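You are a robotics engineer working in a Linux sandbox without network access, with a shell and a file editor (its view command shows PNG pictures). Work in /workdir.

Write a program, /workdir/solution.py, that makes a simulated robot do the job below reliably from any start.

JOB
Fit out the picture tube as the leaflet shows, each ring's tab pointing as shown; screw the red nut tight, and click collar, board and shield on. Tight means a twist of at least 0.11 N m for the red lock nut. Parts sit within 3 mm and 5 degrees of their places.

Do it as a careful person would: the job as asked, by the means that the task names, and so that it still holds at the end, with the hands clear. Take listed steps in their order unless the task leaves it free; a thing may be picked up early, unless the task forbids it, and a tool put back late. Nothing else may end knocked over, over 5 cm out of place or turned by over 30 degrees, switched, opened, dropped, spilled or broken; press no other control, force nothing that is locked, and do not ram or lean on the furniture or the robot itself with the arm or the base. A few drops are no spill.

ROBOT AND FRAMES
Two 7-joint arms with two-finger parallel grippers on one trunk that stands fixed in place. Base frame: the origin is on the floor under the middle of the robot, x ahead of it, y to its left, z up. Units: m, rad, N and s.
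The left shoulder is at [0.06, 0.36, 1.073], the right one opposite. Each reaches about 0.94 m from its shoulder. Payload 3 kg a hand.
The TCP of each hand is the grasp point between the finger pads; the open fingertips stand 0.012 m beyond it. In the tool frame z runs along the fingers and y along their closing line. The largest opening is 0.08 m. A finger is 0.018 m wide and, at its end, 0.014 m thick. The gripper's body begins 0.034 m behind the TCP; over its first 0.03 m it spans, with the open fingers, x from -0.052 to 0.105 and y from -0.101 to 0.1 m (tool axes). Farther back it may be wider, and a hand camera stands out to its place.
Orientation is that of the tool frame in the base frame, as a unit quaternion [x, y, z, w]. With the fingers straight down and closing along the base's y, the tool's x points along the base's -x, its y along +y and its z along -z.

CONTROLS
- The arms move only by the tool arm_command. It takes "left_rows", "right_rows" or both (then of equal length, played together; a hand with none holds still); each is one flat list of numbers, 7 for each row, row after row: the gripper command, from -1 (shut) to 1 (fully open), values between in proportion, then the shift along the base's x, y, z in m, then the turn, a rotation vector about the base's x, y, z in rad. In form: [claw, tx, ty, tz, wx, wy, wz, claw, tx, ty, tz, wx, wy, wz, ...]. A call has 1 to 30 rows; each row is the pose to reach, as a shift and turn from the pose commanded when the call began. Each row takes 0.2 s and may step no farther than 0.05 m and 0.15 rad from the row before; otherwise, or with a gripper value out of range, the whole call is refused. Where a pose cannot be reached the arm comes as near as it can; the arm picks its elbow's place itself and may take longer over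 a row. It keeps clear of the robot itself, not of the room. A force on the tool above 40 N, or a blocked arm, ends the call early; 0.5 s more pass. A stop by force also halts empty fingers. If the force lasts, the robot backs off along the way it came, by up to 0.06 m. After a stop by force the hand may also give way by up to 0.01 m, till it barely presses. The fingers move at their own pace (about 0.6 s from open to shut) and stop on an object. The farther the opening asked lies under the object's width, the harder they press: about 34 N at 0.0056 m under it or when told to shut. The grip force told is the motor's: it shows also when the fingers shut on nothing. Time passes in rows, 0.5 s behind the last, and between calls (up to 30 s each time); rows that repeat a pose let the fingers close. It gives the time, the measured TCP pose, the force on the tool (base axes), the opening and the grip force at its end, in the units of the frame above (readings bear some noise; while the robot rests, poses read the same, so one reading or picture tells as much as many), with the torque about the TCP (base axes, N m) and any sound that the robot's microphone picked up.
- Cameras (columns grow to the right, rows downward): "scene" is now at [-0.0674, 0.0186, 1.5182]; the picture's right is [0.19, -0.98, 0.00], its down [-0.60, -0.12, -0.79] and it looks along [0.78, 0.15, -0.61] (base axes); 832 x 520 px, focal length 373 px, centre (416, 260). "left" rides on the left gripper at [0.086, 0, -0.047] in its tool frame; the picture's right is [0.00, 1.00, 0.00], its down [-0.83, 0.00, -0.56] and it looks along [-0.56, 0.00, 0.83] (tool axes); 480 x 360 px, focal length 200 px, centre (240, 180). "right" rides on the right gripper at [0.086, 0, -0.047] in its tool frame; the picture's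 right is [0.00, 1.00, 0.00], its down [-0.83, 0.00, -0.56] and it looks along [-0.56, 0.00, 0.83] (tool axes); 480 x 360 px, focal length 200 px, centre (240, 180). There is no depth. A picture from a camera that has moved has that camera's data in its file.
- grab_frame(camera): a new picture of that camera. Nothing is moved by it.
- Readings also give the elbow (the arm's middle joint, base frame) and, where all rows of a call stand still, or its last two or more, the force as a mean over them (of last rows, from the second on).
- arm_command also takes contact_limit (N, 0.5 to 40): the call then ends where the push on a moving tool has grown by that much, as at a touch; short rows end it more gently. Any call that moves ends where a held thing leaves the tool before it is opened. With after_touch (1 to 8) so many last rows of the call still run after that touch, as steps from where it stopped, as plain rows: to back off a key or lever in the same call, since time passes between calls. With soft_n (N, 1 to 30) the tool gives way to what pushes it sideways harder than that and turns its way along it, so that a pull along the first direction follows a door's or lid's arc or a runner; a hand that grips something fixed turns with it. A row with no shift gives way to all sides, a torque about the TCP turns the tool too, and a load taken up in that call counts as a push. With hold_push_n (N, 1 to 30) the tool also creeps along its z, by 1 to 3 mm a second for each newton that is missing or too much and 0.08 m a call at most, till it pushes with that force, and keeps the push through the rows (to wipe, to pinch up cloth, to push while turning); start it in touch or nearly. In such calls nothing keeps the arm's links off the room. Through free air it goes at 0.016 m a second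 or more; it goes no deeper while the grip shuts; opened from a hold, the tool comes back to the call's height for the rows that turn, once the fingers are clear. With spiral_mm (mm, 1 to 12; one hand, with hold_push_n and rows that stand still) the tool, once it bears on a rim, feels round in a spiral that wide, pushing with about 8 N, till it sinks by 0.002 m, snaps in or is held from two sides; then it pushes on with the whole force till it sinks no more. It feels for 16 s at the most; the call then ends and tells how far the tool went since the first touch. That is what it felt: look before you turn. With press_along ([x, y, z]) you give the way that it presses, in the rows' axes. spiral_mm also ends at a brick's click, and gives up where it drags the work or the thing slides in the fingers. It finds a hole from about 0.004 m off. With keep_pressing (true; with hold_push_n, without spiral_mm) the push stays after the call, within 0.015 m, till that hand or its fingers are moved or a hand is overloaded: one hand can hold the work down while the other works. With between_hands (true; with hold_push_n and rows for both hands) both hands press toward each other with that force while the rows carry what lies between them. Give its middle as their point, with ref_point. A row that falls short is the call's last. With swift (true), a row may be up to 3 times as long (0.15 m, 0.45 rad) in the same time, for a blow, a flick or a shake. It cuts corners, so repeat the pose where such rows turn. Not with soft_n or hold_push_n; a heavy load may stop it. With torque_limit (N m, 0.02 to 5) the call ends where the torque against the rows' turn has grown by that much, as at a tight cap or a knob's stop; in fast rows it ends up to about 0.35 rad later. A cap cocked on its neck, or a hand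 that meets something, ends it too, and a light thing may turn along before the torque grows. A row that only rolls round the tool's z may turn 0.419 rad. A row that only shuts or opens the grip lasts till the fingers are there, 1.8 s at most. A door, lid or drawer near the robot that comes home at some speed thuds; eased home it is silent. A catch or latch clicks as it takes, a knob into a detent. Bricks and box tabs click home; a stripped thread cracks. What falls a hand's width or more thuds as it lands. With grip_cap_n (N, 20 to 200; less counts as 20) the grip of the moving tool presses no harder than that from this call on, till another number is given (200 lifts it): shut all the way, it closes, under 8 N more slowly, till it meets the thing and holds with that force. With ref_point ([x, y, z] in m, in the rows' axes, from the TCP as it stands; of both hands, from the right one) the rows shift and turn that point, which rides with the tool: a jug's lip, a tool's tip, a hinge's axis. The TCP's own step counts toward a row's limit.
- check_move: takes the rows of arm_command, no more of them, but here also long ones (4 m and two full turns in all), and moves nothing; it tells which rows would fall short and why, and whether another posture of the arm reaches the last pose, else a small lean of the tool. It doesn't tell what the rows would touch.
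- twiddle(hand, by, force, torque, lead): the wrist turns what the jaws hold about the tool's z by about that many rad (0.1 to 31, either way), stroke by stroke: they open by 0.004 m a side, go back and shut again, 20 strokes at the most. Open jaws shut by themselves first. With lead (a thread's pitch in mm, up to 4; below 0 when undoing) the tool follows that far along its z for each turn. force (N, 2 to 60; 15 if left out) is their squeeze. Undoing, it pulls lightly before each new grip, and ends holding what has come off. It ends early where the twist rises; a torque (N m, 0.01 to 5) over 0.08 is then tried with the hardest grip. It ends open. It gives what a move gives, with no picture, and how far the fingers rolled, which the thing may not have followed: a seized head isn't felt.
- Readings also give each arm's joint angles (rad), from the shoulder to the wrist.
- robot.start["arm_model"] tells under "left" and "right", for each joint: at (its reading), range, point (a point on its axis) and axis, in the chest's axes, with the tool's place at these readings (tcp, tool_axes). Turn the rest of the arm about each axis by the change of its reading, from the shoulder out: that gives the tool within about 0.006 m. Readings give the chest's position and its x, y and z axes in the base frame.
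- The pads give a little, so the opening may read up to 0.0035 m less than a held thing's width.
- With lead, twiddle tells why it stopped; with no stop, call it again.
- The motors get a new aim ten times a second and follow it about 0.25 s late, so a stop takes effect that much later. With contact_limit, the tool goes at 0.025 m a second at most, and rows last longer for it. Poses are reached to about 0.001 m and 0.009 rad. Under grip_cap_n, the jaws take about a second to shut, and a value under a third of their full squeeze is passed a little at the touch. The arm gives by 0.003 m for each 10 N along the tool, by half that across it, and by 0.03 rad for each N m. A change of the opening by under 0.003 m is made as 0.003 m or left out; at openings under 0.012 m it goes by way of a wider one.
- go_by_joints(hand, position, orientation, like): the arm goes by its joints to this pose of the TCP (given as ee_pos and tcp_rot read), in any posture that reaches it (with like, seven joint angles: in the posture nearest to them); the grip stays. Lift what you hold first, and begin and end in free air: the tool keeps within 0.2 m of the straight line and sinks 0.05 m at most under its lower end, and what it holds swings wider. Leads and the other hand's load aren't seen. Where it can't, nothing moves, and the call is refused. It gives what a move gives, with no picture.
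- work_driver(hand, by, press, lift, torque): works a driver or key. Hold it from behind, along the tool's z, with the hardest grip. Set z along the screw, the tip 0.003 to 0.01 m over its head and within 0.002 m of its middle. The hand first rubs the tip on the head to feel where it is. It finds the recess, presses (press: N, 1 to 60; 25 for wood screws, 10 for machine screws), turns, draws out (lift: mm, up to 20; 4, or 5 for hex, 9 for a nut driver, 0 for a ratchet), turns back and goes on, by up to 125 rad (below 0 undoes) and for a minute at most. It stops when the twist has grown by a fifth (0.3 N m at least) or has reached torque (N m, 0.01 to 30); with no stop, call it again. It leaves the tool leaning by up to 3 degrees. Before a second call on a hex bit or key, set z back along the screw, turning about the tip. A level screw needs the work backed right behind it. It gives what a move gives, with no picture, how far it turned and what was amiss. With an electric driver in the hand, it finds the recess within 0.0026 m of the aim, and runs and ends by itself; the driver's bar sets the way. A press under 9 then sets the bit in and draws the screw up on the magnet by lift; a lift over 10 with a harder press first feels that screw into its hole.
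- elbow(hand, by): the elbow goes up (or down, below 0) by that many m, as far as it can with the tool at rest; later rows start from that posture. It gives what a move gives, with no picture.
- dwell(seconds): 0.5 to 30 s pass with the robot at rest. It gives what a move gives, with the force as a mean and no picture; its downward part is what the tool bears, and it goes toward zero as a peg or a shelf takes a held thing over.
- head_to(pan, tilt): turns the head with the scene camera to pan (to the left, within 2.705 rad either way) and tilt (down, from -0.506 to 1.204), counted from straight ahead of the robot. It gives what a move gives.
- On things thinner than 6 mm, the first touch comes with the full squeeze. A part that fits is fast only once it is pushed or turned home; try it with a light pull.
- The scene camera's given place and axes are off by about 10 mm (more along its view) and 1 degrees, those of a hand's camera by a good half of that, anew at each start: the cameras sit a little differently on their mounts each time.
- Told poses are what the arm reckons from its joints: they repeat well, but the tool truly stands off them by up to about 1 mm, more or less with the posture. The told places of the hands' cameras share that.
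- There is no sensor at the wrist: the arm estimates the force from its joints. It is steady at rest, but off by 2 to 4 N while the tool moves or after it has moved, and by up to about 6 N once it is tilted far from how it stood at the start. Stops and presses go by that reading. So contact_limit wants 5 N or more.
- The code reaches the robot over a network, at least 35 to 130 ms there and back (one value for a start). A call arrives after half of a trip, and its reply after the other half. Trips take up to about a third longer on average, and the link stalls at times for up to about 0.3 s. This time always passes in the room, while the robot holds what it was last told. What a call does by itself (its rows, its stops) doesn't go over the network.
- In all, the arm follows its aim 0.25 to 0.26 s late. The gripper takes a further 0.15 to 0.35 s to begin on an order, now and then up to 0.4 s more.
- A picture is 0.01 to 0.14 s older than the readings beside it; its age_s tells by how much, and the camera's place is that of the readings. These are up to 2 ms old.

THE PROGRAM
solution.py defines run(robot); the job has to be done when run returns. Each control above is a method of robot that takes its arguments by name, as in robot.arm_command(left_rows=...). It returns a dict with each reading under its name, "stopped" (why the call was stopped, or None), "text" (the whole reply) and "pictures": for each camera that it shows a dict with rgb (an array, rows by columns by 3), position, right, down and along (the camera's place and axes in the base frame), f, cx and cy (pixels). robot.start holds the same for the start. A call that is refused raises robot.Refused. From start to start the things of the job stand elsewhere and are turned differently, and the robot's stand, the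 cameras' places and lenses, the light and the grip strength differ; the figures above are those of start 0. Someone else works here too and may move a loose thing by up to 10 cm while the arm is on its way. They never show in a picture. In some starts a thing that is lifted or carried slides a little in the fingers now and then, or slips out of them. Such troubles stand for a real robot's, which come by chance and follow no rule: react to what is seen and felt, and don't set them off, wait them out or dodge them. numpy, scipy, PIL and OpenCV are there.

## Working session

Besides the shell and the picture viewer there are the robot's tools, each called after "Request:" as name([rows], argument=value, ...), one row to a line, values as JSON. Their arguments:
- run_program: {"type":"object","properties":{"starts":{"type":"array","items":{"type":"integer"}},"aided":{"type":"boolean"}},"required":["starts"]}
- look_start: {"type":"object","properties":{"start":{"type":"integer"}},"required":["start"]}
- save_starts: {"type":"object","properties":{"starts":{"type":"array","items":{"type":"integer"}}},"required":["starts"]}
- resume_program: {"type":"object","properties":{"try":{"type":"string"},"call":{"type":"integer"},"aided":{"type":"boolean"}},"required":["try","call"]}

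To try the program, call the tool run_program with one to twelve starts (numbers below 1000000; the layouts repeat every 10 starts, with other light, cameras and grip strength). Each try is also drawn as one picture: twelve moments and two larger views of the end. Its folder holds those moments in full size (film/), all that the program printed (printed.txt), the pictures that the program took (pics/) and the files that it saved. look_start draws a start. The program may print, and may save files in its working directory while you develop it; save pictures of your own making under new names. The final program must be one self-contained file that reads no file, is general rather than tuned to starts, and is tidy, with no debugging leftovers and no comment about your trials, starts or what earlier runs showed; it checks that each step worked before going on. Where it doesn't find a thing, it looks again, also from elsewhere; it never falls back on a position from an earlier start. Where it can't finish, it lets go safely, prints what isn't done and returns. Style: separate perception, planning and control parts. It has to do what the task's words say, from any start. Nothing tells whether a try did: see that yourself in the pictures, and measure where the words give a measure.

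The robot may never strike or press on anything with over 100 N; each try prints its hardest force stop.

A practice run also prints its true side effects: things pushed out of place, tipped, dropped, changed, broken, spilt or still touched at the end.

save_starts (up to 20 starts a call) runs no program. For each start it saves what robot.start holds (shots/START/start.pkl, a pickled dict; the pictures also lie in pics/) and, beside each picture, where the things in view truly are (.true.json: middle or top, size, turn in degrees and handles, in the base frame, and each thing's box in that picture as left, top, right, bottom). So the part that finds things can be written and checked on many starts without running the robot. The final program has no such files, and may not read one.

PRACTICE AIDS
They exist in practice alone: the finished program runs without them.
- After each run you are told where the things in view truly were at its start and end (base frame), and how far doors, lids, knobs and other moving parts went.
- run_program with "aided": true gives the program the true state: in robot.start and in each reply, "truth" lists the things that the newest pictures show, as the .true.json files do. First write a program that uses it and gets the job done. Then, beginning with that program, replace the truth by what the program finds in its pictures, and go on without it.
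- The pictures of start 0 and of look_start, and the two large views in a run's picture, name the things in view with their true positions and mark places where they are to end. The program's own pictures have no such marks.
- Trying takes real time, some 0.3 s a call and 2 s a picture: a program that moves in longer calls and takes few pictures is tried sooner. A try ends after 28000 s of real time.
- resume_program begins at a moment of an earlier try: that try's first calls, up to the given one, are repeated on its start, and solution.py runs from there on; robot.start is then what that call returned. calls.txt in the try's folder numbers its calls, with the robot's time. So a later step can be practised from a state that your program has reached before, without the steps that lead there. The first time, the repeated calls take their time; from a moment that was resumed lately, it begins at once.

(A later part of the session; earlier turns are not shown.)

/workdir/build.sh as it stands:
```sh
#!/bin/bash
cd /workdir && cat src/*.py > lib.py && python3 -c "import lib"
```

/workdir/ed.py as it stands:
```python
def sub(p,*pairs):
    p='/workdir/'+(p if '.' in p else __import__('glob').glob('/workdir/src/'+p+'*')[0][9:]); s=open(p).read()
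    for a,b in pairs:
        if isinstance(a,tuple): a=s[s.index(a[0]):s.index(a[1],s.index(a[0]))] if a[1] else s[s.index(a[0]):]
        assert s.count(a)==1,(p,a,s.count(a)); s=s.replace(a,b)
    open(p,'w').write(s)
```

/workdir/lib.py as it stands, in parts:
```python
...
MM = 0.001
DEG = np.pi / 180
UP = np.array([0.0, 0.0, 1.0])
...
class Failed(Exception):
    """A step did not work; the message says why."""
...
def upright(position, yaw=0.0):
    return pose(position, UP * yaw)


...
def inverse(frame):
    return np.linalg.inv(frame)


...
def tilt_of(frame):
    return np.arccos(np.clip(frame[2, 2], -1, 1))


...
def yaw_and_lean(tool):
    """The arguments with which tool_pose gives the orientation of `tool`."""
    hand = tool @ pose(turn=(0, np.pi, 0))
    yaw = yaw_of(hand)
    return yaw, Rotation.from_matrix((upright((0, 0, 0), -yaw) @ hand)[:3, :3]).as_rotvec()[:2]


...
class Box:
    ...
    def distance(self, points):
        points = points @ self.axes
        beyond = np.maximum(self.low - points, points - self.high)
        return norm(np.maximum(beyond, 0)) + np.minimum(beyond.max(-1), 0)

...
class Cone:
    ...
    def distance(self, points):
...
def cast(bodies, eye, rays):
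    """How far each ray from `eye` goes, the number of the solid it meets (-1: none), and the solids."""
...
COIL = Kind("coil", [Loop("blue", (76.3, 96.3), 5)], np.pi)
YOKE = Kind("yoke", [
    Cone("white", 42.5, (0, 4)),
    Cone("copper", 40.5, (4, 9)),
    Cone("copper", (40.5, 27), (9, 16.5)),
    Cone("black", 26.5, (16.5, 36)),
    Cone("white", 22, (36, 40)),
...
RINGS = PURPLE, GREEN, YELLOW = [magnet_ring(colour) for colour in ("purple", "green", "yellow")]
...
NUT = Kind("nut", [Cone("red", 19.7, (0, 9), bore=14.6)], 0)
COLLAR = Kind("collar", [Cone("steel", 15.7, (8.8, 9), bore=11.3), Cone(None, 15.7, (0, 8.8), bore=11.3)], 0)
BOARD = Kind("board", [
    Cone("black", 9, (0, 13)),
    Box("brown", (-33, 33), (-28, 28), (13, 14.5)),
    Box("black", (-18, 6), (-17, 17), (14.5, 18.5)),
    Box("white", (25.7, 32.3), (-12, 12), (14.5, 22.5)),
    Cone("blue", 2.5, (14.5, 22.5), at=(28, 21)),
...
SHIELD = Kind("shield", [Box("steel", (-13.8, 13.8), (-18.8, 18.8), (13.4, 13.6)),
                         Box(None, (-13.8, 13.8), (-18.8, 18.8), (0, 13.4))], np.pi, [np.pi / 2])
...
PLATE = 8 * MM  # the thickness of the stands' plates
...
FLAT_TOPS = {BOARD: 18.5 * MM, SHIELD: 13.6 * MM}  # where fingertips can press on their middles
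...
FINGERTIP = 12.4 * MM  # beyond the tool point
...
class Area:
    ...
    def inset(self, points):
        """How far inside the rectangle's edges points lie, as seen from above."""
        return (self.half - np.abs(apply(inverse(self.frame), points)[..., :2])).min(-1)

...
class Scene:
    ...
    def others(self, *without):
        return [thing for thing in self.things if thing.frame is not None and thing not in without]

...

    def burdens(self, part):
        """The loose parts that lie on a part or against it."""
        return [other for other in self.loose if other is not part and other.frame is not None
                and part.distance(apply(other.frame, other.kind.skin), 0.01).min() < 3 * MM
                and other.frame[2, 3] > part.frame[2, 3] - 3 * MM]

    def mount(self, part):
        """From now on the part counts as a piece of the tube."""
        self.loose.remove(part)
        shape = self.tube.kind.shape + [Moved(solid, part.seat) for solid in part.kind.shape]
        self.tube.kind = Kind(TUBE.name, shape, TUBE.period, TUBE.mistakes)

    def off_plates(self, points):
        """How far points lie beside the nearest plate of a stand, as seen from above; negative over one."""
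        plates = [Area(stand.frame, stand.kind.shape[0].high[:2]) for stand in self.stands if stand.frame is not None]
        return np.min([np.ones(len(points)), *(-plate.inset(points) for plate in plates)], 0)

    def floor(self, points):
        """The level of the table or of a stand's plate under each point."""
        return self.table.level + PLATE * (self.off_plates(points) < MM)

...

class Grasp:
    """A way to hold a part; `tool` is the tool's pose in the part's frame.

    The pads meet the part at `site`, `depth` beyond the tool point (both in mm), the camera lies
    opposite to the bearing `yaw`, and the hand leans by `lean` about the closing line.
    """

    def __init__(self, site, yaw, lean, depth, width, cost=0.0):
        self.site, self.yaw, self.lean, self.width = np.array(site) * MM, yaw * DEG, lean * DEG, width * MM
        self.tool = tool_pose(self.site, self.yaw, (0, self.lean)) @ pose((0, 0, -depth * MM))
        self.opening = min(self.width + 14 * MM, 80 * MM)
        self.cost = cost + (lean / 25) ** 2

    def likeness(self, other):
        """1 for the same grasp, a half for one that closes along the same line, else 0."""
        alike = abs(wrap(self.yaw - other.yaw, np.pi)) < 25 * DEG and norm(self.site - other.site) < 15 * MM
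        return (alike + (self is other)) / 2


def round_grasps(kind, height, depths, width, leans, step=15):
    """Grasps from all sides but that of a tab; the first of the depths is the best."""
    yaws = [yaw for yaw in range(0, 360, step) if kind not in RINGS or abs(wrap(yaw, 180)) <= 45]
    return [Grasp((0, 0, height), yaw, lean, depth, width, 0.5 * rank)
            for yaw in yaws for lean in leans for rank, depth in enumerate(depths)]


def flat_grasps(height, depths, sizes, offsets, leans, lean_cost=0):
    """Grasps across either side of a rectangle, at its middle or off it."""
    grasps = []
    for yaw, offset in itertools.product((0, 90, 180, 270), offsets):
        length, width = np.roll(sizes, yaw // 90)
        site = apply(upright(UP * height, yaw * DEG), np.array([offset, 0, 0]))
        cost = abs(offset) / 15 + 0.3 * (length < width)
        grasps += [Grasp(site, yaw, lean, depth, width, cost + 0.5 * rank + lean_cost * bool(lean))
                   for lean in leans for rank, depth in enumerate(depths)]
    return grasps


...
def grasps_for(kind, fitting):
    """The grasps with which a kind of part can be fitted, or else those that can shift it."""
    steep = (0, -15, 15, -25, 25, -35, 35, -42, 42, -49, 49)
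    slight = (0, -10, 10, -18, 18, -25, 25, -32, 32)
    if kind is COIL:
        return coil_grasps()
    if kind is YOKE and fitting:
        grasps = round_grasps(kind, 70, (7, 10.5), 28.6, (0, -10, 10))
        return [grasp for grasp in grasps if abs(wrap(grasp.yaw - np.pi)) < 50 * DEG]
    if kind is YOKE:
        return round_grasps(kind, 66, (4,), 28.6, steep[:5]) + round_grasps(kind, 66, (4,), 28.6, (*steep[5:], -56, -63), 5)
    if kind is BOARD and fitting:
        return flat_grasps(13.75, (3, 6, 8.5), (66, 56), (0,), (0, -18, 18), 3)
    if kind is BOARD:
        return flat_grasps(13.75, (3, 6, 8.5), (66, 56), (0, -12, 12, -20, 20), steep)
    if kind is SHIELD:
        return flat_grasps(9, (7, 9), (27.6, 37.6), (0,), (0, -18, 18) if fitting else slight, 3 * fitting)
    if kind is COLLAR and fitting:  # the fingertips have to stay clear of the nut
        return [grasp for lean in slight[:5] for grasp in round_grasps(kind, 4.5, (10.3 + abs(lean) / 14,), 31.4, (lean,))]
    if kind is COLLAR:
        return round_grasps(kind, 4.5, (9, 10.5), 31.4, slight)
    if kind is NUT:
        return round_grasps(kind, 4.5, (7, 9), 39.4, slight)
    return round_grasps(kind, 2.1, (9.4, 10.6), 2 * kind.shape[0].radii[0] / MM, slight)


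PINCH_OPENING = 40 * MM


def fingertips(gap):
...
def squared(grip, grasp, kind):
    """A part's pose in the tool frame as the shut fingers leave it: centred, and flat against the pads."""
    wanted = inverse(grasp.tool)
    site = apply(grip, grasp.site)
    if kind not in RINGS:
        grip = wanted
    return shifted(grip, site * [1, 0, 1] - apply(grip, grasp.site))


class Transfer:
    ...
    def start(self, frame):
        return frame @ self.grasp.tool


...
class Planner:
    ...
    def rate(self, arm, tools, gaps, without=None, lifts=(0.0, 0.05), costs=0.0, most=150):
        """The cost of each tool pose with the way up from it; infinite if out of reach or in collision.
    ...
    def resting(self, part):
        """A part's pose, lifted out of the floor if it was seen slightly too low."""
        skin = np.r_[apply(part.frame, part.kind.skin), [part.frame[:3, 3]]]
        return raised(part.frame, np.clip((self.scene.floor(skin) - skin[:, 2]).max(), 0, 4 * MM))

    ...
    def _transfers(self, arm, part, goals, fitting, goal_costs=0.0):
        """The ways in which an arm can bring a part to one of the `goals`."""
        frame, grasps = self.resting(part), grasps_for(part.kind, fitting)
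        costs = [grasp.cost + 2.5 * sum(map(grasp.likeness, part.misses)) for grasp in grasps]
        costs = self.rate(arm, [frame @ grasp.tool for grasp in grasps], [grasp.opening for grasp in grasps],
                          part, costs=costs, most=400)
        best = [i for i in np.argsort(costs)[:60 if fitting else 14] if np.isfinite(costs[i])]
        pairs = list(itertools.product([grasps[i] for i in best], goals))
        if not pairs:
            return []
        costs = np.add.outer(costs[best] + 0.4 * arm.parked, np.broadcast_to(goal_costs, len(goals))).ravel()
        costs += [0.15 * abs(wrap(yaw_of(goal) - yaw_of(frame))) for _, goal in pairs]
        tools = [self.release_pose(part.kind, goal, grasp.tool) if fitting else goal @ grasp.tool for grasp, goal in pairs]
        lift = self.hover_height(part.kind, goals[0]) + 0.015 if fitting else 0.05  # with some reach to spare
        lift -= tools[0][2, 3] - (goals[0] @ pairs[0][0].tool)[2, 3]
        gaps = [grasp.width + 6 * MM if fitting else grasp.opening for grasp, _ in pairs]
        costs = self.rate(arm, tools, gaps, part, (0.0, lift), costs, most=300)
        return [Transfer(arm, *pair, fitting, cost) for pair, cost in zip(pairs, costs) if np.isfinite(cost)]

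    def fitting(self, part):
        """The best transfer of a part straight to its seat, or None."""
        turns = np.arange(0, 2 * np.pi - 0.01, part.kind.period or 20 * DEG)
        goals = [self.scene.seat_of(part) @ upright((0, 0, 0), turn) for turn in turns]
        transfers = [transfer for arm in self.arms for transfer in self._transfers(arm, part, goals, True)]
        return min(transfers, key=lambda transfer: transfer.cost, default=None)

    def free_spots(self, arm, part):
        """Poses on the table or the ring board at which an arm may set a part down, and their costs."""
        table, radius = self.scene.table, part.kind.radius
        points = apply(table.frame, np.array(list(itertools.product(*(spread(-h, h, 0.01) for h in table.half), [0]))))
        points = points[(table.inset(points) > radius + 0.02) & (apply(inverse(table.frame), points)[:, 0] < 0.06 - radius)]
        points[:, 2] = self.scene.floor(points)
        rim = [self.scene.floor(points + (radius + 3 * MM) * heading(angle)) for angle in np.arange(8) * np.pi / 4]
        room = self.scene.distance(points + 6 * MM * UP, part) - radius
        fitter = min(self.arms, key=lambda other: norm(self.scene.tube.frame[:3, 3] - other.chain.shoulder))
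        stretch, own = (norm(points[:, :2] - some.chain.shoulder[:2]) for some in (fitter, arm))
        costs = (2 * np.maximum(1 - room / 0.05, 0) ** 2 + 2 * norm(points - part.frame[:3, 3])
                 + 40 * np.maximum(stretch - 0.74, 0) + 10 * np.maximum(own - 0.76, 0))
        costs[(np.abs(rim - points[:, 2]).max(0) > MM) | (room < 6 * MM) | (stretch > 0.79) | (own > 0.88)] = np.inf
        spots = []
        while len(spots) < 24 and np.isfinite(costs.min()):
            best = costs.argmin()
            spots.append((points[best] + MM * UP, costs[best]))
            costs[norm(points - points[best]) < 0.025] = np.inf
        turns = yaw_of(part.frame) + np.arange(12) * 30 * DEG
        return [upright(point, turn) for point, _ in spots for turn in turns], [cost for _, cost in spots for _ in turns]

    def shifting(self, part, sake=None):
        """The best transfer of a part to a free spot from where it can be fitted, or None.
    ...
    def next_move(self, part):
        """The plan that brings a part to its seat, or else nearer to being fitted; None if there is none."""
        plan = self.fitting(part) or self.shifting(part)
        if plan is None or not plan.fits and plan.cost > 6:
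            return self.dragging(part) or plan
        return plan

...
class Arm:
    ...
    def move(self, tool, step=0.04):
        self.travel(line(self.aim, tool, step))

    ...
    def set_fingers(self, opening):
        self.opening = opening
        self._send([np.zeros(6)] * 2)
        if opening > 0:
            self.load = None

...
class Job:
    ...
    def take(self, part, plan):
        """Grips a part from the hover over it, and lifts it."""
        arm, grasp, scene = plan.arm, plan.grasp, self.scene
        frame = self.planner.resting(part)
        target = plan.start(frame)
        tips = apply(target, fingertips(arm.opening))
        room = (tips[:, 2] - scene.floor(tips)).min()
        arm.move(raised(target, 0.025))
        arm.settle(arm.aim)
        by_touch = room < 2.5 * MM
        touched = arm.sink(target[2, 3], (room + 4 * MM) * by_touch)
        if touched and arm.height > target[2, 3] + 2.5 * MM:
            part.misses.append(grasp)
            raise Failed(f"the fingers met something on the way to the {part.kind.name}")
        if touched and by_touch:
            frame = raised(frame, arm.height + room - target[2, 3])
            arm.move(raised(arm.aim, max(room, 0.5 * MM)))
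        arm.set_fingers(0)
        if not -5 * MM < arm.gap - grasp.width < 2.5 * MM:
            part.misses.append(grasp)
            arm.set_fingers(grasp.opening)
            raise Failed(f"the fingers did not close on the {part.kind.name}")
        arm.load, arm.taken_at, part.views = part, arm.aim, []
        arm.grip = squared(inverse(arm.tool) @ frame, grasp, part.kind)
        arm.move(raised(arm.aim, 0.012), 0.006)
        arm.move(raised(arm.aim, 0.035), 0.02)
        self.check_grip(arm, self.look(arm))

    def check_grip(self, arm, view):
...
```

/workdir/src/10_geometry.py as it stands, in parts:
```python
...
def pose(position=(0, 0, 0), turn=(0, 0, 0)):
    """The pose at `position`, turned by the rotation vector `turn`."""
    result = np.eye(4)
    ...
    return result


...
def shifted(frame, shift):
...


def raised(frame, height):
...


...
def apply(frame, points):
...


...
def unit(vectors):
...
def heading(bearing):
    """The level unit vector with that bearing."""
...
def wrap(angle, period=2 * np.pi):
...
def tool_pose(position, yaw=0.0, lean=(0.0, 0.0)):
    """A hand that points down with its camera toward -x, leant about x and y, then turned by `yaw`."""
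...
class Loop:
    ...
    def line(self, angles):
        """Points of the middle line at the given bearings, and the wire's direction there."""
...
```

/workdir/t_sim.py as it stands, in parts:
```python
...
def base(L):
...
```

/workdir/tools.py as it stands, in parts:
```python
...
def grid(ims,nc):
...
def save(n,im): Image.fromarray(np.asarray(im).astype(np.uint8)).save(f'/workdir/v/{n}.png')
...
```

```bash
cd /workdir; cp -r src src_bak_ctx8; cat > /tmp/e1.py <<'EOF'
from ed import sub
sub('52',(('class Grasp:','    def likeness'),'''class Grasp:
    """A way to hold a part; `tool` is the tool's pose in the part's frame.

    The pads meet the part at `site`, `depth` beyond the tool point and `aside` of their middle
    (all in mm).  The camera lies opposite to the bearing `yaw`, and the hand leans by `lean`
    about the closing line.
    """

    PLAY = 14 * MM  # how much wider than the part the fingers open

    def __init__(self, site, yaw, lean, depth, width, cost=0.0, aside=0.0):
        self.site, self.yaw, self.lean, self.width = np.array(site) * MM, yaw * DEG, lean * DEG, width * MM
        self.tool = tool_pose(self.site, self.yaw, (0, self.lean)) @ pose((-aside * MM, 0, -depth * MM))
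        self.opening = min(self.width + self.PLAY, 80 * MM)
        self.cost = cost + (lean / 25) ** 2

    def start(self, frame):
        """The tool pose for the part at the pose `frame`."""
        return frame @ self.tool

'''),
('def round_grasps(kind, height, depths, width, leans, step=15):','''class WallGrasp(Grasp):
    """A hold on a ring's wall or tab, with the closing line level even if the ring leans."""

    PLAY = 9 * MM

    def start(self, frame):
        tool, site = frame @ self.tool, apply(frame, self.site)
        roll = pose(turn=np.arcsin(tool[2, 1]) * unit(np.cross(UP, tool[:3, 1])))
        return shifted(roll @ shifted(tool, -site), site)


def round_grasps(kind, height, depths, width, leans, step=15):'''),
('def flat_grasps(','''def rescue_grasps(kind):
    """Grasps for a ring that has fallen where it is hemmed in: by the pads' corners, by its wall or by its tab."""
    radius, bore, middle = kind.shape[0].radii[0] / MM, kind.shape[0].bore / MM, kind.height / MM / 2
    grasps = []
    for yaw, lean in itertools.product(range(0, 360, 10), (-32, -25, -18, -10, 10, 18, 25, 32)):
        if kind not in RINGS or abs(wrap(yaw, 180)) <= 50:
            depth = FINGERTIP / MM - (middle - 0.4 - 3.5 * np.sin(abs(lean) * DEG)) / np.cos(lean * DEG)
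            grasps.append(Grasp((0, 0, middle), yaw, lean, depth, 2 * radius, 2.0, -5.5 * np.sign(lean)))
    if kind is not COLLAR:
        wall = radius - np.sqrt(bore ** 2 - 9 ** 2)  # the finger in the bore bears with its two corners
        holds = [((radius - wall / 2) * heading(bearing * DEG), bearing + 90, wall)
                 for bearing in range(0, 360, 15) if kind not in RINGS or abs(wrap(bearing, 360)) > 40]
        holds += [(np.array([31.5, 0, 0]), 0, 9.5)] * (kind in RINGS)
        grasps += [WallGrasp(site + middle * UP, yaw + flip, lean, 12.7 - middle - deeper, width, 1.5 - deeper / 3)
                   for site, yaw, width in holds for flip in (0, 180) for lean in (0, -10, 10, -20, 20) for deeper in (1.5, 0)]
    return grasps


def flat_grasps('''),
(('    if kind is COLLAR:\n        return round_grasps(kind, 4.5, (9, 10.5)','\n\nPINCH_OPENING'),'''    height, depths = {COLLAR: (4.5, (9, 10.5)), NUT: (4.5, (7, 9))}.get(kind, (2.1, (9.4, 10.6)))
    grasps = round_grasps(kind, height, depths, 2 * kind.shape[0].radii[0] / MM, slight)
    return grasps if fitting else grasps + rescue_grasps(kind)
'''),
('    if kind not in RINGS:\n        grip = wanted','    if kind not in RINGS or isinstance(grasp, WallGrasp):\n        grip = wanted'),
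('        return frame @ self.grasp.tool','        return self.grasp.start(frame)'))
sub('54',('''        costs = self.rate(arm, [frame @ grasp.tool for grasp in grasps], [grasp.opening for grasp in grasps],
                          part, costs=costs, most=400)''','''        costs = self.rate(arm, [grasp.start(frame) for grasp in grasps], [grasp.opening for grasp in grasps],
                          part, costs=costs, most=400 if fitting else 1200)'''),
('''        plan = self.fitting(part) or self.shifting(part)
        if plan is None or''','''        plan = self.fitting(part)
        if plan is None or part.misses:
            plan = min(filter(None, (plan, self.shifting(part))), key=lambda plan: plan.cost, default=None)
        if plan is None or'''))
sub('70',('''        by_touch = room < 2.5 * MM
''','''        by_touch = room < 2.5 * MM
        part.misses.append(grasp)
'''),
('''            part.misses.append(grasp)
            raise Failed(f"the fingers met''','''            raise Failed(f"the fingers met'''),
('''            part.misses.append(grasp)
            arm.set_fingers(grasp.opening)''','''            arm.set_fingers(grasp.opening)'''),
('''        arm.move(raised(arm.aim, 0.035), 0.02)
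''','''        arm.move(raised(arm.aim, 0.035), 0.02)
        part.misses = []
'''))
EOF
python3 /tmp/e1.py; cat ed.py; sed -n 110,292p src/10_geometry.py | grep -n "class Cone" -A14; ./build.sh; grep -n "class Body" -A22 src/10_geometry.py; grep -n "^def cast" -A18 src/10_geometry.py;  grep -n "class Kind" -A22 src/10_geometry.py
```

```text
def sub(p,*pairs):
    p='/workdir/'+(p if '.' in p else __import__('glob').glob('/workdir/src/'+p+'*')[0][9:]); s=open(p).read()
    for a,b in pairs:
        if isinstance(a,tuple): a=s[s.index(a[0]):s.index(a[1],s.index(a[0]))] if a[1] else s[s.index(a[0]):]
        assert s.count(a)==1,(p,a,s.count(a)); s=s.replace(a,b)
    open(p,'w').write(s)
23:class Cone:
24-    """An upright cylinder or cut cone, maybe with a bore; sizes in mm."""
25-
26-    def __init__(self, colour, radius, z, bore=0.0, at=(0, 0), sharp=True):
27-        self.colour, self.sharp = colour, sharp
28-        self.radii, self.heights = np.broadcast_to(radius, 2) * MM, np.array(z) * MM
29-        self.bore, self.middle = bore * MM, np.array([*at, 0]) * MM
30-        self.slope = np.diff(self.radii)[0] / np.diff(self.heights)[0]
31-
32-    def _radius(self, z):
33-        return self.radii[0] + self.slope * (z - self.heights[0])
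34-
35-    def distance(self, points):
36-        points = points - self.middle
37-        radial, z = norm(points[..., :2]), points[..., 2]
261:class Body:
262-    """A thing of some kind at some pose."""
263-
264-    def __init__(self, kind, frame):
265-        self.kind, self.frame = kind, frame
266-
267-    def distance(self, points, reach=np.inf):
268-        """The distance of points from the body; beyond `reach`, a lower bound of it."""
269-        local = apply(inverse(self.frame), points)
270-        distances = np.max([norm(local[:, :2]) - self.kind.radius, local[:, 2] - self.kind.height,
271-                            self.kind.bottom - local[:, 2]], 0)
272-        near = distances < reach
273-        if near.any():
274-            distances[near] = np.min([solid.distance(local[near]) for solid in self.kind.shape], 0)
275-        return distances
276-
277-
278-def cast(bodies, eye, rays):
279-    """How far each ray from `eye` goes, the number of the solid it meets (-1: none), and the solids."""
280-    reach, index, solids = np.full(len(rays), 1e6), np.full(len(rays), -1), []
281-    for body in bodies:
282-        kind, origin, local = body.kind, apply(inverse(body.frame), eye), rays @ body.frame[:3, :3]
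283-        middle, half = (kind.height + kind.bottom) / 2, (kind.height - kind.bottom) / 2
278:def cast(bodies, eye, rays):
279-    """How far each ray from `eye` goes, the number of the solid it meets (-1: none), and the solids."""
280-    reach, index, solids = np.full(len(rays), 1e6), np.full(len(rays), -1), []
281-    for body in bodies:
282-        kind, origin, local = body.kind, apply(inverse(body.frame), eye), rays @ body.frame[:3, :3]
283-        middle, half = (kind.height + kind.bottom) / 2, (kind.height - kind.bottom) / 2
284-        near = np.flatnonzero(norm(np.cross(local, origin - middle * UP)) < 1.05 * np.hypot(kind.radius, half))
285-        for number, solid in enumerate(kind.shape if len(near) else ()):
286-            hits = solid.hit(origin, local[near])
287-            first = hits < reach[near]
288-            reach[near[first]], index[near[first]] = hits[first], len(solids) + number
289-        solids += kind.shape
290-    return reach, index, solids
291-
292-
249:class Kind:
250-    """One sort of thing.  Its frame lies at the middle of its underside, with x to its front."""
251-
252-    def __init__(self, name, shape, period=2 * np.pi, mistakes=()):
253-        self.name, self.shape = name, shape
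254-        self.period = period  # the turn after which it looks the same; 0 for a round thing
255-        self.mistakes = mistakes  # turns after which it looks nearly the same
256-        self.skin = np.concatenate([solid.edges(UP, 6 * MM)[0] for solid in shape])
257-        self.radius = norm(self.skin[:, :2]).max()
258-        self.bottom, self.height = self.skin[:, 2].min(), self.skin[:, 2].max()
259-
260-
261-class Body:
262-    """A thing of some kind at some pose."""
263-
264-    def __init__(self, kind, frame):
265-        self.kind, self.frame = kind, frame
266-
267-    def distance(self, points, reach=np.inf):
268-        """The distance of points from the body; beyond `reach`, a lower bound of it."""
269-        local = apply(inverse(self.frame), points)
270-        distances = np.max([norm(local[:, :2]) - self.kind.radius, local[:, 2] - self.kind.height,
271-                            self.kind.bottom - local[:, 2]], 0)
```

```bash
cd /workdir; cat > t_drop.py <<'EOF'
"synthetic drops of ring-like parts: is there a plan?  usage: t_drop.py layouts n seed"
import sys,time
from t_sim import *
from scipy.optimize import linprog
def settle(sc,part,xy,yaw):
    k=part.kind; pts=k.skin[k.skin[:,2]<1e-4][:,:2]
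    c=k.shape[0]
    if isinstance(c,Cone):
        a=np.arange(72)*5*DEG; pts=np.r_[pts,np.concatenate([r*heading(a)[:,:2] for r in np.linspace(c.bore,c.radii[0],3)])]
    pts=apply(upright((0,0,0),yaw),np.c_[pts,0*pts[:,0]])[:,:2]
    eye=np.r_[xy,30.]; tg=np.c_[xy+pts,np.full(len(pts),sc.table.level)]
    reach,idx,_=cast(sc.others(part)+sc.fixtures,eye,unit(tg-eye)); h=np.maximum(30-reach,sc.table.level)
    r=linprog([1,0,0],A_ub=-np.c_[np.ones(len(pts)),pts],b_ub=-h,bounds=[(None,None)]*3)
    z,a,b=r.x; n=unit(np.array([-a,-b,1])); t=np.arccos(n[2])
    return pose(np.r_[xy,z],t*unit(np.cross(UP,n)))@upright((0,0,0),yaw)
def case(L,seed):
    rng=np.random.default_rng(seed*10+L); j=base(L); sc=j.scene; i=rng.integers(2,10); part=sc.parts[i]
    for p in sc.parts[:i]: sc.mount(p)
    a,b=part.frame[:3,3].copy(),sc.tube.frame[:3,3]
    for _ in range(200):
        xy=(a+rng.uniform(0,1)*(b-a))[:2]+rng.normal(size=2)*0.045; f=settle(sc,part,xy,rng.uniform(0,7))
        if tilt_of(f)<30*DEG and f[2,3]<sc.table.level+0.027 and sc.table.inset(f[:3,3])>0.02 and sc.clutter.distance(f[None,:3,3]+0.01*UP)[0]>0.02: break
    part.frame=f; return j,part
if __name__=='__main__':
  n=bad=0
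  for seed in eval(sys.argv[2]):
    for L in eval(sys.argv[1]):
        j,part=case(L,seed); t0=time.time(); sc=j.scene; n+=1
        o=sc.burdens(part); p=j.planner.next_move(part); bad+=p is None
        s='NONE' if p is None else 'drag' if isinstance(p,Drag) else '%s %s lean %d cost %.1f'%('fit' if p.fits else 'shift',type(p.grasp).__name__,p.grasp.lean/DEG,p.cost)
        if p is None or not p.fits: print('L%d s%d'%(L,seed),part.kind.name,'tube',(apply(inverse(sc.tube.frame),part.frame[:3,3])*1000).round(),'tray',(apply(inverse(sc.stands[0].frame),part.frame[:3,3])*1000).round()[:2],'tilt %d'%(tilt_of(part.frame)/DEG),s,'%.0fs'%(time.time()-t0),[x.kind.name for x in o] or '',flush=True)
  print(n,'bad',bad)
EOF
export OMP_NUM_THREADS=1; (python3 t_drop.py "range(10)" "range(0,5)" > /tmp/a.txt 2>&1 &  python3 t_drop.py "range(10)" "range(5,10)" > /tmp/b.txt 2>&1; wait); cat /tmp/a.txt /tmp/b.txt
```

```text
L0 s1 nut tube [ 58. 287.  13.] tray [-6.  9.] tilt 15 shift WallGrasp lean 0 cost 2.3 6s 
L7 s1 spacer tube [-104.  200.   11.] tray [-65. -71.] tilt 16 shift WallGrasp lean 0 cost 3.5 4s 
L9 s1 yellow ring tube [  5. 168.   7.] tray [ -22. -125.] tilt 0 shift WallGrasp lean 0 cost 2.6 2s 
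L3 s2 purple ring tube [  6. 163.  14.] tray [  34. -101.] tilt 17 shift WallGrasp lean 10 cost 4.2 2s 
L5 s2 yellow ring tube [405.  29.   7.] tray [ 41. 135.] tilt 12 NONE 0s 
L1 s3 yellow ring tube [-12. 335.   7.] tray [-15.  58.] tilt 0 shift Grasp lean -18 cost 5.1 2s 
L7 s3 spacer tube [ 24. 131.  -1.] tray [  52. -158.] tilt 0 shift Grasp lean -10 cost 4.4 5s 
L0 s4 yellow ring tube [134. 339.  11.] tray [55. 79.] tilt 8 shift WallGrasp lean 0 cost 2.8 2s ['collar']
L3 s4 yellow ring tube [ 27. 325.   7.] tray [41. 61.] tilt 0 NONE 0s 
L8 s4 spacer tube [ 121. -221.   17.] tray [-69. -49.] tilt 26 shift WallGrasp lean 0 cost 4.0 7s ['spacer']
50 bad 2
L0 s5 nut tube [ -8. 132.  -0.] tray [ -30. -157.] tilt 0 shift Grasp lean -10 cost 3.5 7s 
L1 s5 spacer tube [ -6. 130.   4.] tray [ -35. -145.] tilt 12 shift Grasp lean -18 cost 4.0 6s 
L4 s5 green ring tube [ -46. -135.   -1.] tray [  40. -159.] tilt 0 NONE 1s 
L6 s5 green ring tube [-66. 218.  16.] tray [-68. -74.] tilt 22 shift WallGrasp lean 0 cost 4.6 2s ['spacer']
L7 s5 purple ring tube [  1. 207.  11.] tray [ 40. -79.] tilt 13 shift WallGrasp lean 0 cost 3.2 2s 
L1 s6 spacer tube [-59. 274.  12.] tray [-69.   4.] tilt 15 shift WallGrasp lean 0 cost 2.1 5s 
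L2 s6 spacer tube [ 27. 283.  12.] tray [ -9. -14.] tilt 16 shift WallGrasp lean 0 cost 2.1 4s 
L5 s6 spacer tube [205. 115.  16.] tray [-73. -52.] tilt 25 shift WallGrasp lean 0 cost 3.0 5s ['spacer']
L9 s6 purple ring tube [-103.  132.    7.] tray [-132. -157.] tilt 15 shift WallGrasp lean 0 cost 2.3 2s 
L6 s7 yellow ring tube [-19. 160.   7.] tray [ -18. -129.] tilt 0 shift WallGrasp lean 0 cost 2.8 2s 
L8 s7 spacer tube [ 107. -125.    4.] tray [ -65. -146.] tilt 13 shift WallGrasp lean 0 cost 3.4 4s 
L9 s7 purple ring tube [ 17. 203.  17.] tray [ -9. -90.] tilt 24 shift WallGrasp lean 0 cost 2.4 2s ['spacer']
L1 s8 purple ring tube [ 63. 123.  11.] tray [  32. -161.] tilt 28 shift WallGrasp lean 0 cost 2.1 2s 
L8 s8 yellow ring tube [  85. -291.   13.] tray [-28.  17.] tilt 15 shift WallGrasp lean 0 cost 2.8 2s 
L3 s9 collar tube [-54. 143.   7.] tray [ -25. -126.] tilt 0 shift Grasp lean -10 cost 4.7 5s 
L9 s9 collar tube [ 13. 141.  -0.] tray [ -16. -153.] tilt 0 shift Grasp lean 0 cost 0.9 5s 
50 bad 1
```

```bash
cd /workdir; cat > /tmp/t.py <<'EOF'
from t_drop import *
for L,s in ((5,2),(3,4),(4,5)):
    j,part=case(L,s); pl=j.planner
    for arm in j.arms:
        g,c=pl.free_spots(arm,part); fr=pl.resting(part); G=grasps_for(part.kind,False)
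        r=pl.rate(arm,[x.start(fr) for x in G],[x.opening for x in G],part,costs=[x.cost for x in G],most=1200)
        print(L,s,arm.hand,'spots',len(g)//12,'grasps',np.isfinite(r).sum(),'transfers',len(pl._transfers(arm,part,g,False,c)),part.frame[:3,3])
EOF
PYTHONPATH=. python3 /tmp/t.py
```

```text
Traceback (most recent call last):
  File "/tmp/t.py", line 1, in <module>
    from t_drop import *
  File "/workdir/t_drop.py", line 3, in <module>
    from t_sim import *
  File "/workdir/t_sim.py", line 3, in <module>
    from off import *
  File "/workdir/off.py", line 2, in <module>
    import glob, pickle, numpy as np, lib
  File "/workdir/lib.py", line 11, in <module>
    import cv2
ModuleNotFoundError: No module named 'cv2'
```

```bash
cd /workdir; cp /tmp/t.py x.py; python3 x.py
```

```text
5 2 left spots 24 grasps 0 transfers 0 [ 0.68 -0.27  0.87]
5 2 right spots 4 grasps 81 transfers 0 [ 0.68 -0.27  0.87]
3 4 left spots 24 grasps 0 transfers 0 [ 0.7  -0.28  0.87]
3 4 right spots 5 grasps 55 transfers 0 [ 0.7  -0.28  0.87]
4 5 left spots 24 grasps 0 transfers 0 [0.66 0.02 0.86]
4 5 right spots 1 grasps 3 transfers 0 [0.66 0.02 0.86]
```

```bash
cd /workdir; cat > topv.py <<'EOF'
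from off import *
def topv(j,marks=(),sc_=700):
    sc=j.scene; xs=np.arange(0.40,1.05,1/sc_); ys=np.arange(0.70,-0.6,-1/sc_)
    Y,X=np.meshgrid(ys,xs[::-1]); im=np.full(X.shape+(3,),255,np.uint8); pts=np.stack([X,Y,0*X+sc.table.level],-1).reshape(-1,3)
    im[(sc.table.inset(pts)>0).reshape(X.shape)]=(225,200,160); im[(sc.floor(pts)>sc.table.level+MM).reshape(X.shape)]=(235,235,220)
    for h,c in ((0.004,170),(0.012,150),(0.018,120),(0.05,80),(0.12,30)):
        im[(sc.distance(pts+h*UP,None,0.01)<0.0005).reshape(X.shape)]=c
    im=im.copy()
    for p,col in marks: cv2.circle(im,(int((0.70-p[1])*sc_),int((1.05-p[0])*sc_)),3,col,-1)
    for a in j.arms:
        s=a.chain.shoulder
        cv2.circle(im,(int((0.70-s[1])*sc_),int((1.05-s[0])*sc_)),int(0.79*sc_),(0,0,255),1)
    return im
EOF
cat > x.py <<'EOF'
from t_drop import *
from topv import topv
ims=[]
for L,s in ((5,2),(3,4),(4,5)):
    j,part=case(L,s); pl=j.planner
    g,c=pl.free_spots(j.arms[1],part); g2,c=pl.free_spots(j.arms[0],part)
    ims.append(topv(j,[(x[:3,3],(0,200,0)) for x in g2[::12]]+[(x[:3,3],(255,0,0)) for x in g[::12]]+[(part.frame[:3,3],(255,0,255))]))
save('a',grid(ims,1))
EOF
python3 x.py
```

```text
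(no output)
```

View /workdir/v/a.png

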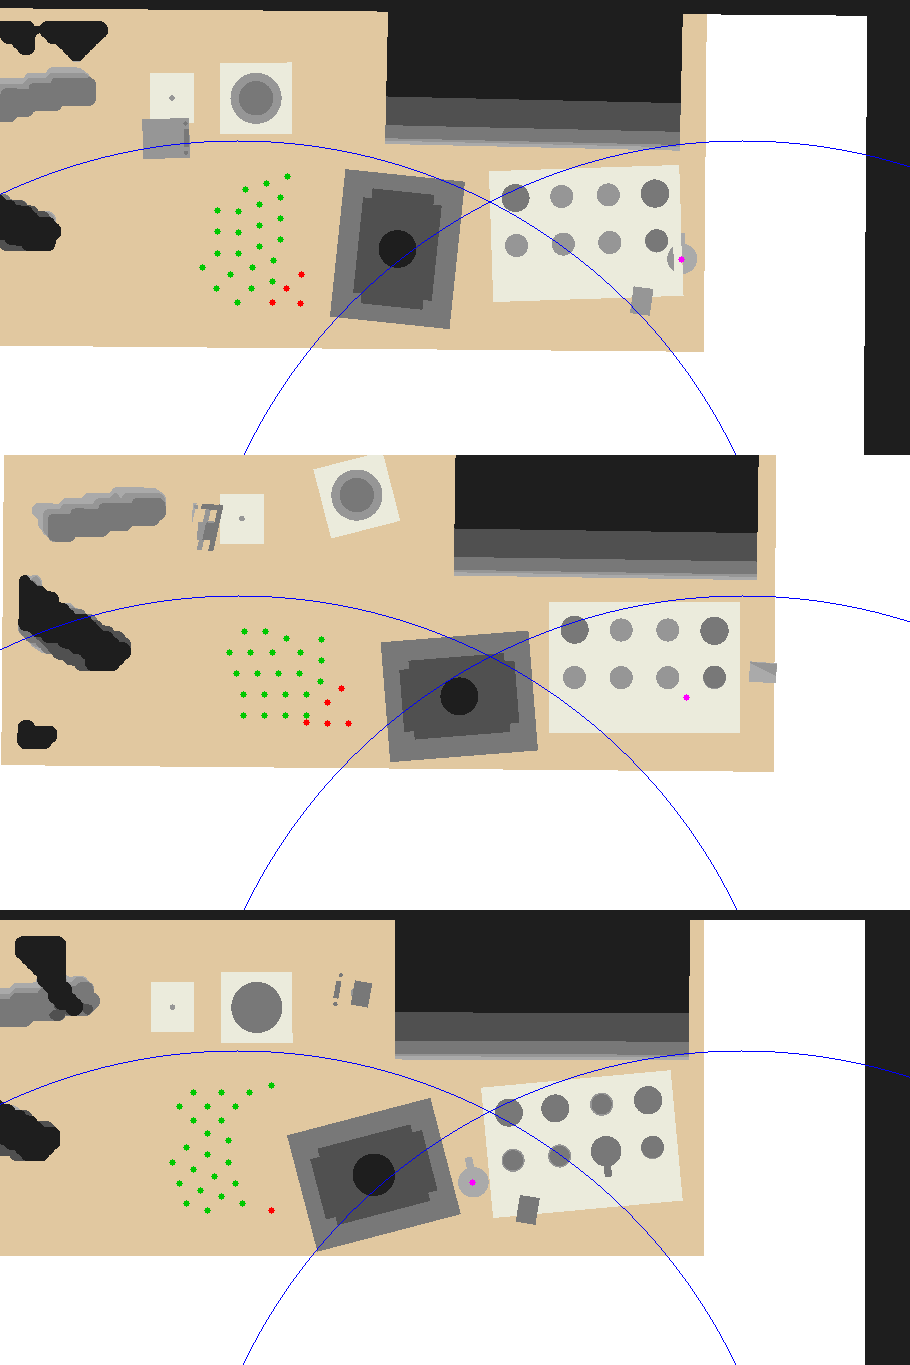

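```bash
cd /workdir; cat > /tmp/e1.py <<'EOF'
from ed import sub
sub('54',('''        table, radius = self.scene.table, part.kind.radius
''','''        table, radius = self.scene.table, part.kind.shape[0].radii[0] if part.kind in RINGS else part.kind.radius
'''),
('''        return [upright(point, turn) for point, _ in spots for turn in turns], [cost for _, cost in spots for _ in turns]
''','''        goals = [(upright(point, turn), cost) for point, cost in spots for turn in turns]
        if part.kind in RINGS and goals:
            tabs = np.array([apply(goal, np.array([32, 0, 2]) * MM) for goal, _ in goals])
            free = (self.scene.distance(tabs, part) > 12 * MM) & (self.scene.off_plates(tabs) > 8 * MM)
            free |= (self.scene.distance(tabs + PLATE * UP, part) > 12 * MM) & (tabs[:, 2] > table.level + PLATE)
            goals = list(itertools.compress(goals, free))
        return [goal for goal, _ in goals], [cost for _, cost in goals]
'''),
('''        costs = self.rate(arm, tools, gaps, part, (0.0, lift), costs, most=300)''',
'''        fall = 4 * MM if part.kind.height < 10 * MM and not fitting else 0.0  # the fingertips may land first
        costs = self.rate(arm, tools, gaps, part, (fall, lift), costs, most=300)'''))
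sub('54',('''            free = (self.scene.distance(tabs, part) > 12 * MM) & (self.scene.off_plates(tabs) > 8 * MM)
            free |= (self.scene.distance(tabs + PLATE * UP, part) > 12 * MM) & (tabs[:, 2] > table.level + PLATE)
            goals = list(itertools.compress(goals, free))''','''            clear_of_plates = (tabs[:, 2] > table.level + PLATE) | (self.scene.off_plates(tabs) > 8 * MM)
            goals = list(itertools.compress(goals, clear_of_plates & (self.scene.distance(tabs, part) > 12 * MM)))'''))
sub('40',(('    def burdens(self, part):','    def mount('),'''    def burdens(self, part):
        """The loose parts that lie on a part or against it, not those that it lies on."""
        found = []
        for other in self.loose:
            if other is not part and other.frame is not None:
                skin = apply(other.frame, other.kind.skin)
                touching = apply(inverse(part.frame), skin[part.distance(skin, 0.01) < 3 * MM])
                if len(touching) and touching[:, 2].mean() > MM and other.frame[2, 3] > part.frame[2, 3] - 3 * MM:
                    found.append(other)
        return found

'''))
EOF
python3 - < /tmp/e1.py; ./build.sh; export OMP_NUM_THREADS=1; (python3 t_drop.py "range(10)" "[2,4,10,11,12,13,14]" > /tmp/a.txt 2>&1 &  python3 t_drop.py "range(10)" "[5,6,15,16,17,18,19]" > /tmp/b.txt 2>&1; wait); cat /tmp/a.txt /tmp/b.txt | grep -v "WallGrasp.*s $"
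```

```text
L5 s2 yellow ring tube [405.  29.   7.] tray [ 41. 135.] tilt 12 shift Grasp lean 10 cost 1.1 2s 
L3 s4 yellow ring tube [ 27. 325.   7.] tray [41. 61.] tilt 0 shift Grasp lean 0 cost 4.5 3s 
L2 s10 spacer tube [-49. 166.   5.] tray [ -54. -146.] tilt 10 shift Grasp lean 32 cost 4.8 6s 
L4 s10 spacer tube [  72. -150.   -1.] tray [ -80. -164.] tilt 0 NONE 1s 
L8 s10 purple ring tube [ 108. -109.   -0.] tray [ -67. -162.] tilt 0 NONE 1s 
L0 s11 yellow ring tube [-14. 164.  12.] tray [ -43. -128.] tilt 18 shift Grasp lean 0 cost 1.8 4s 
L9 s11 spacer tube [-67. 259.   7.] tray [-90. -31.] tilt 0 shift Grasp lean 0 cost 1.6 5s 
L8 s12 spacer tube [112. -17.  -0.] tray [ -79. -253.] tilt 0 NONE 1s 
L1 s14 spacer tube [-80. 275.   7.] tray [-90.   8.] tilt 0 shift Grasp lean 0 cost 1.6 5s 
L8 s14 purple ring tube [117. -44.   8.] tray [ -81. -226.] tilt 21 NONE 0s 
70 bad 4
L0 s5 nut tube [ -8. 132.  -0.] tray [ -30. -157.] tilt 0 shift Grasp lean -10 cost 3.5 8s 
L0 s16 purple ring tube [-38. 137.  -0.] tray [ -60. -160.] tilt 0 NONE 1s 
L3 s17 nut tube [-36. 264.   7.] tray [-16.  -4.] tilt 0 shift Grasp lean 0 cost 4.6 5s 
L5 s17 spacer tube [106.  -1.   2.] tray [  29. -166.] tilt 0 shift Grasp lean -18 cost 3.7 7s 
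L0 s18 spacer tube [-113.  -62.   -1.] tray [ -81. -372.] tilt 0 shift Grasp lean -18 cost 4.6 4s 
L7 s19 collar tube [56. 99. 26.] tray [  80. -194.] tilt 21 shift Grasp lean 18 cost 4.4 3s 
70 bad 1
```

```bash
cd /workdir; cat > /tmp/e1.py <<'EOF'
from ed import sub
sub('54',('''        if part.kind not in FLAT_TOPS:
            return None''','''        if part.kind in (COIL, YOKE):
            return None'''),
('''        top = apply(frame, UP * FLAT_TOPS[part.kind])''','''        top = apply(frame, UP * FLAT_TOPS.get(part.kind, part.kind.height))'''))
sub('20',('''FLAT_TOPS = {BOARD: 18.5 * MM, SHIELD: 13.6 * MM}  # where fingertips can press on their middles''','''FLAT_TOPS = {BOARD: 18.5 * MM}  # where fingertips press on a part whose middle is not its highest point'''))
EOF
python3 - < /tmp/e1.py; ./build.sh; cat > x.py <<'EOF'
from t_drop import *
from topv import topv
ims=[]
for L,s in ((4,5),(4,10),(8,10),(8,12),(8,14),(0,16)):
    j,part=case(L,s); pl=j.planner; marks=[(part.frame[:3,3].copy(),(255,0,255))]; o=[]
    for k in range(4):
        t0=time.time(); p=pl.next_move(part)
        if p is None: o.append('NONE'); break
        if p.fits: o.append('fit'); break
        if isinstance(p,Drag): part.frame=shifted(part.frame,p.shift); o.append('drag %s lean %s %.0fs'%((p.shift*1000).round(),(yaw_and_lean(p.press)[1]/DEG).round(),time.time()-t0))
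        else: part.frame=p.goal; o.append('shift')
        marks.append((part.frame[:3,3].copy(),(255,0,0)))
    print(L,s,part.kind.name,o); ims.append(topv(j,marks,500))
save('a',grid(ims,2))
EOF
python3 x.py
```

```text
4 5 green ring ['shift', 'fit']
4 10 spacer ['drag [-49. -10.   0.] lean [-16.  -0.] 4s', 'shift', 'fit']
8 10 purple ring ['drag [20.  0.  0.] lean [ 16. -14.] 3s', 'NONE']
8 12 spacer ['NONE']
8 14 purple ring ['NONE']
0 16 purple ring ['drag [-34.  -7.   0.] lean [-16.  -0.] 3s', 'shift', 'fit']
```

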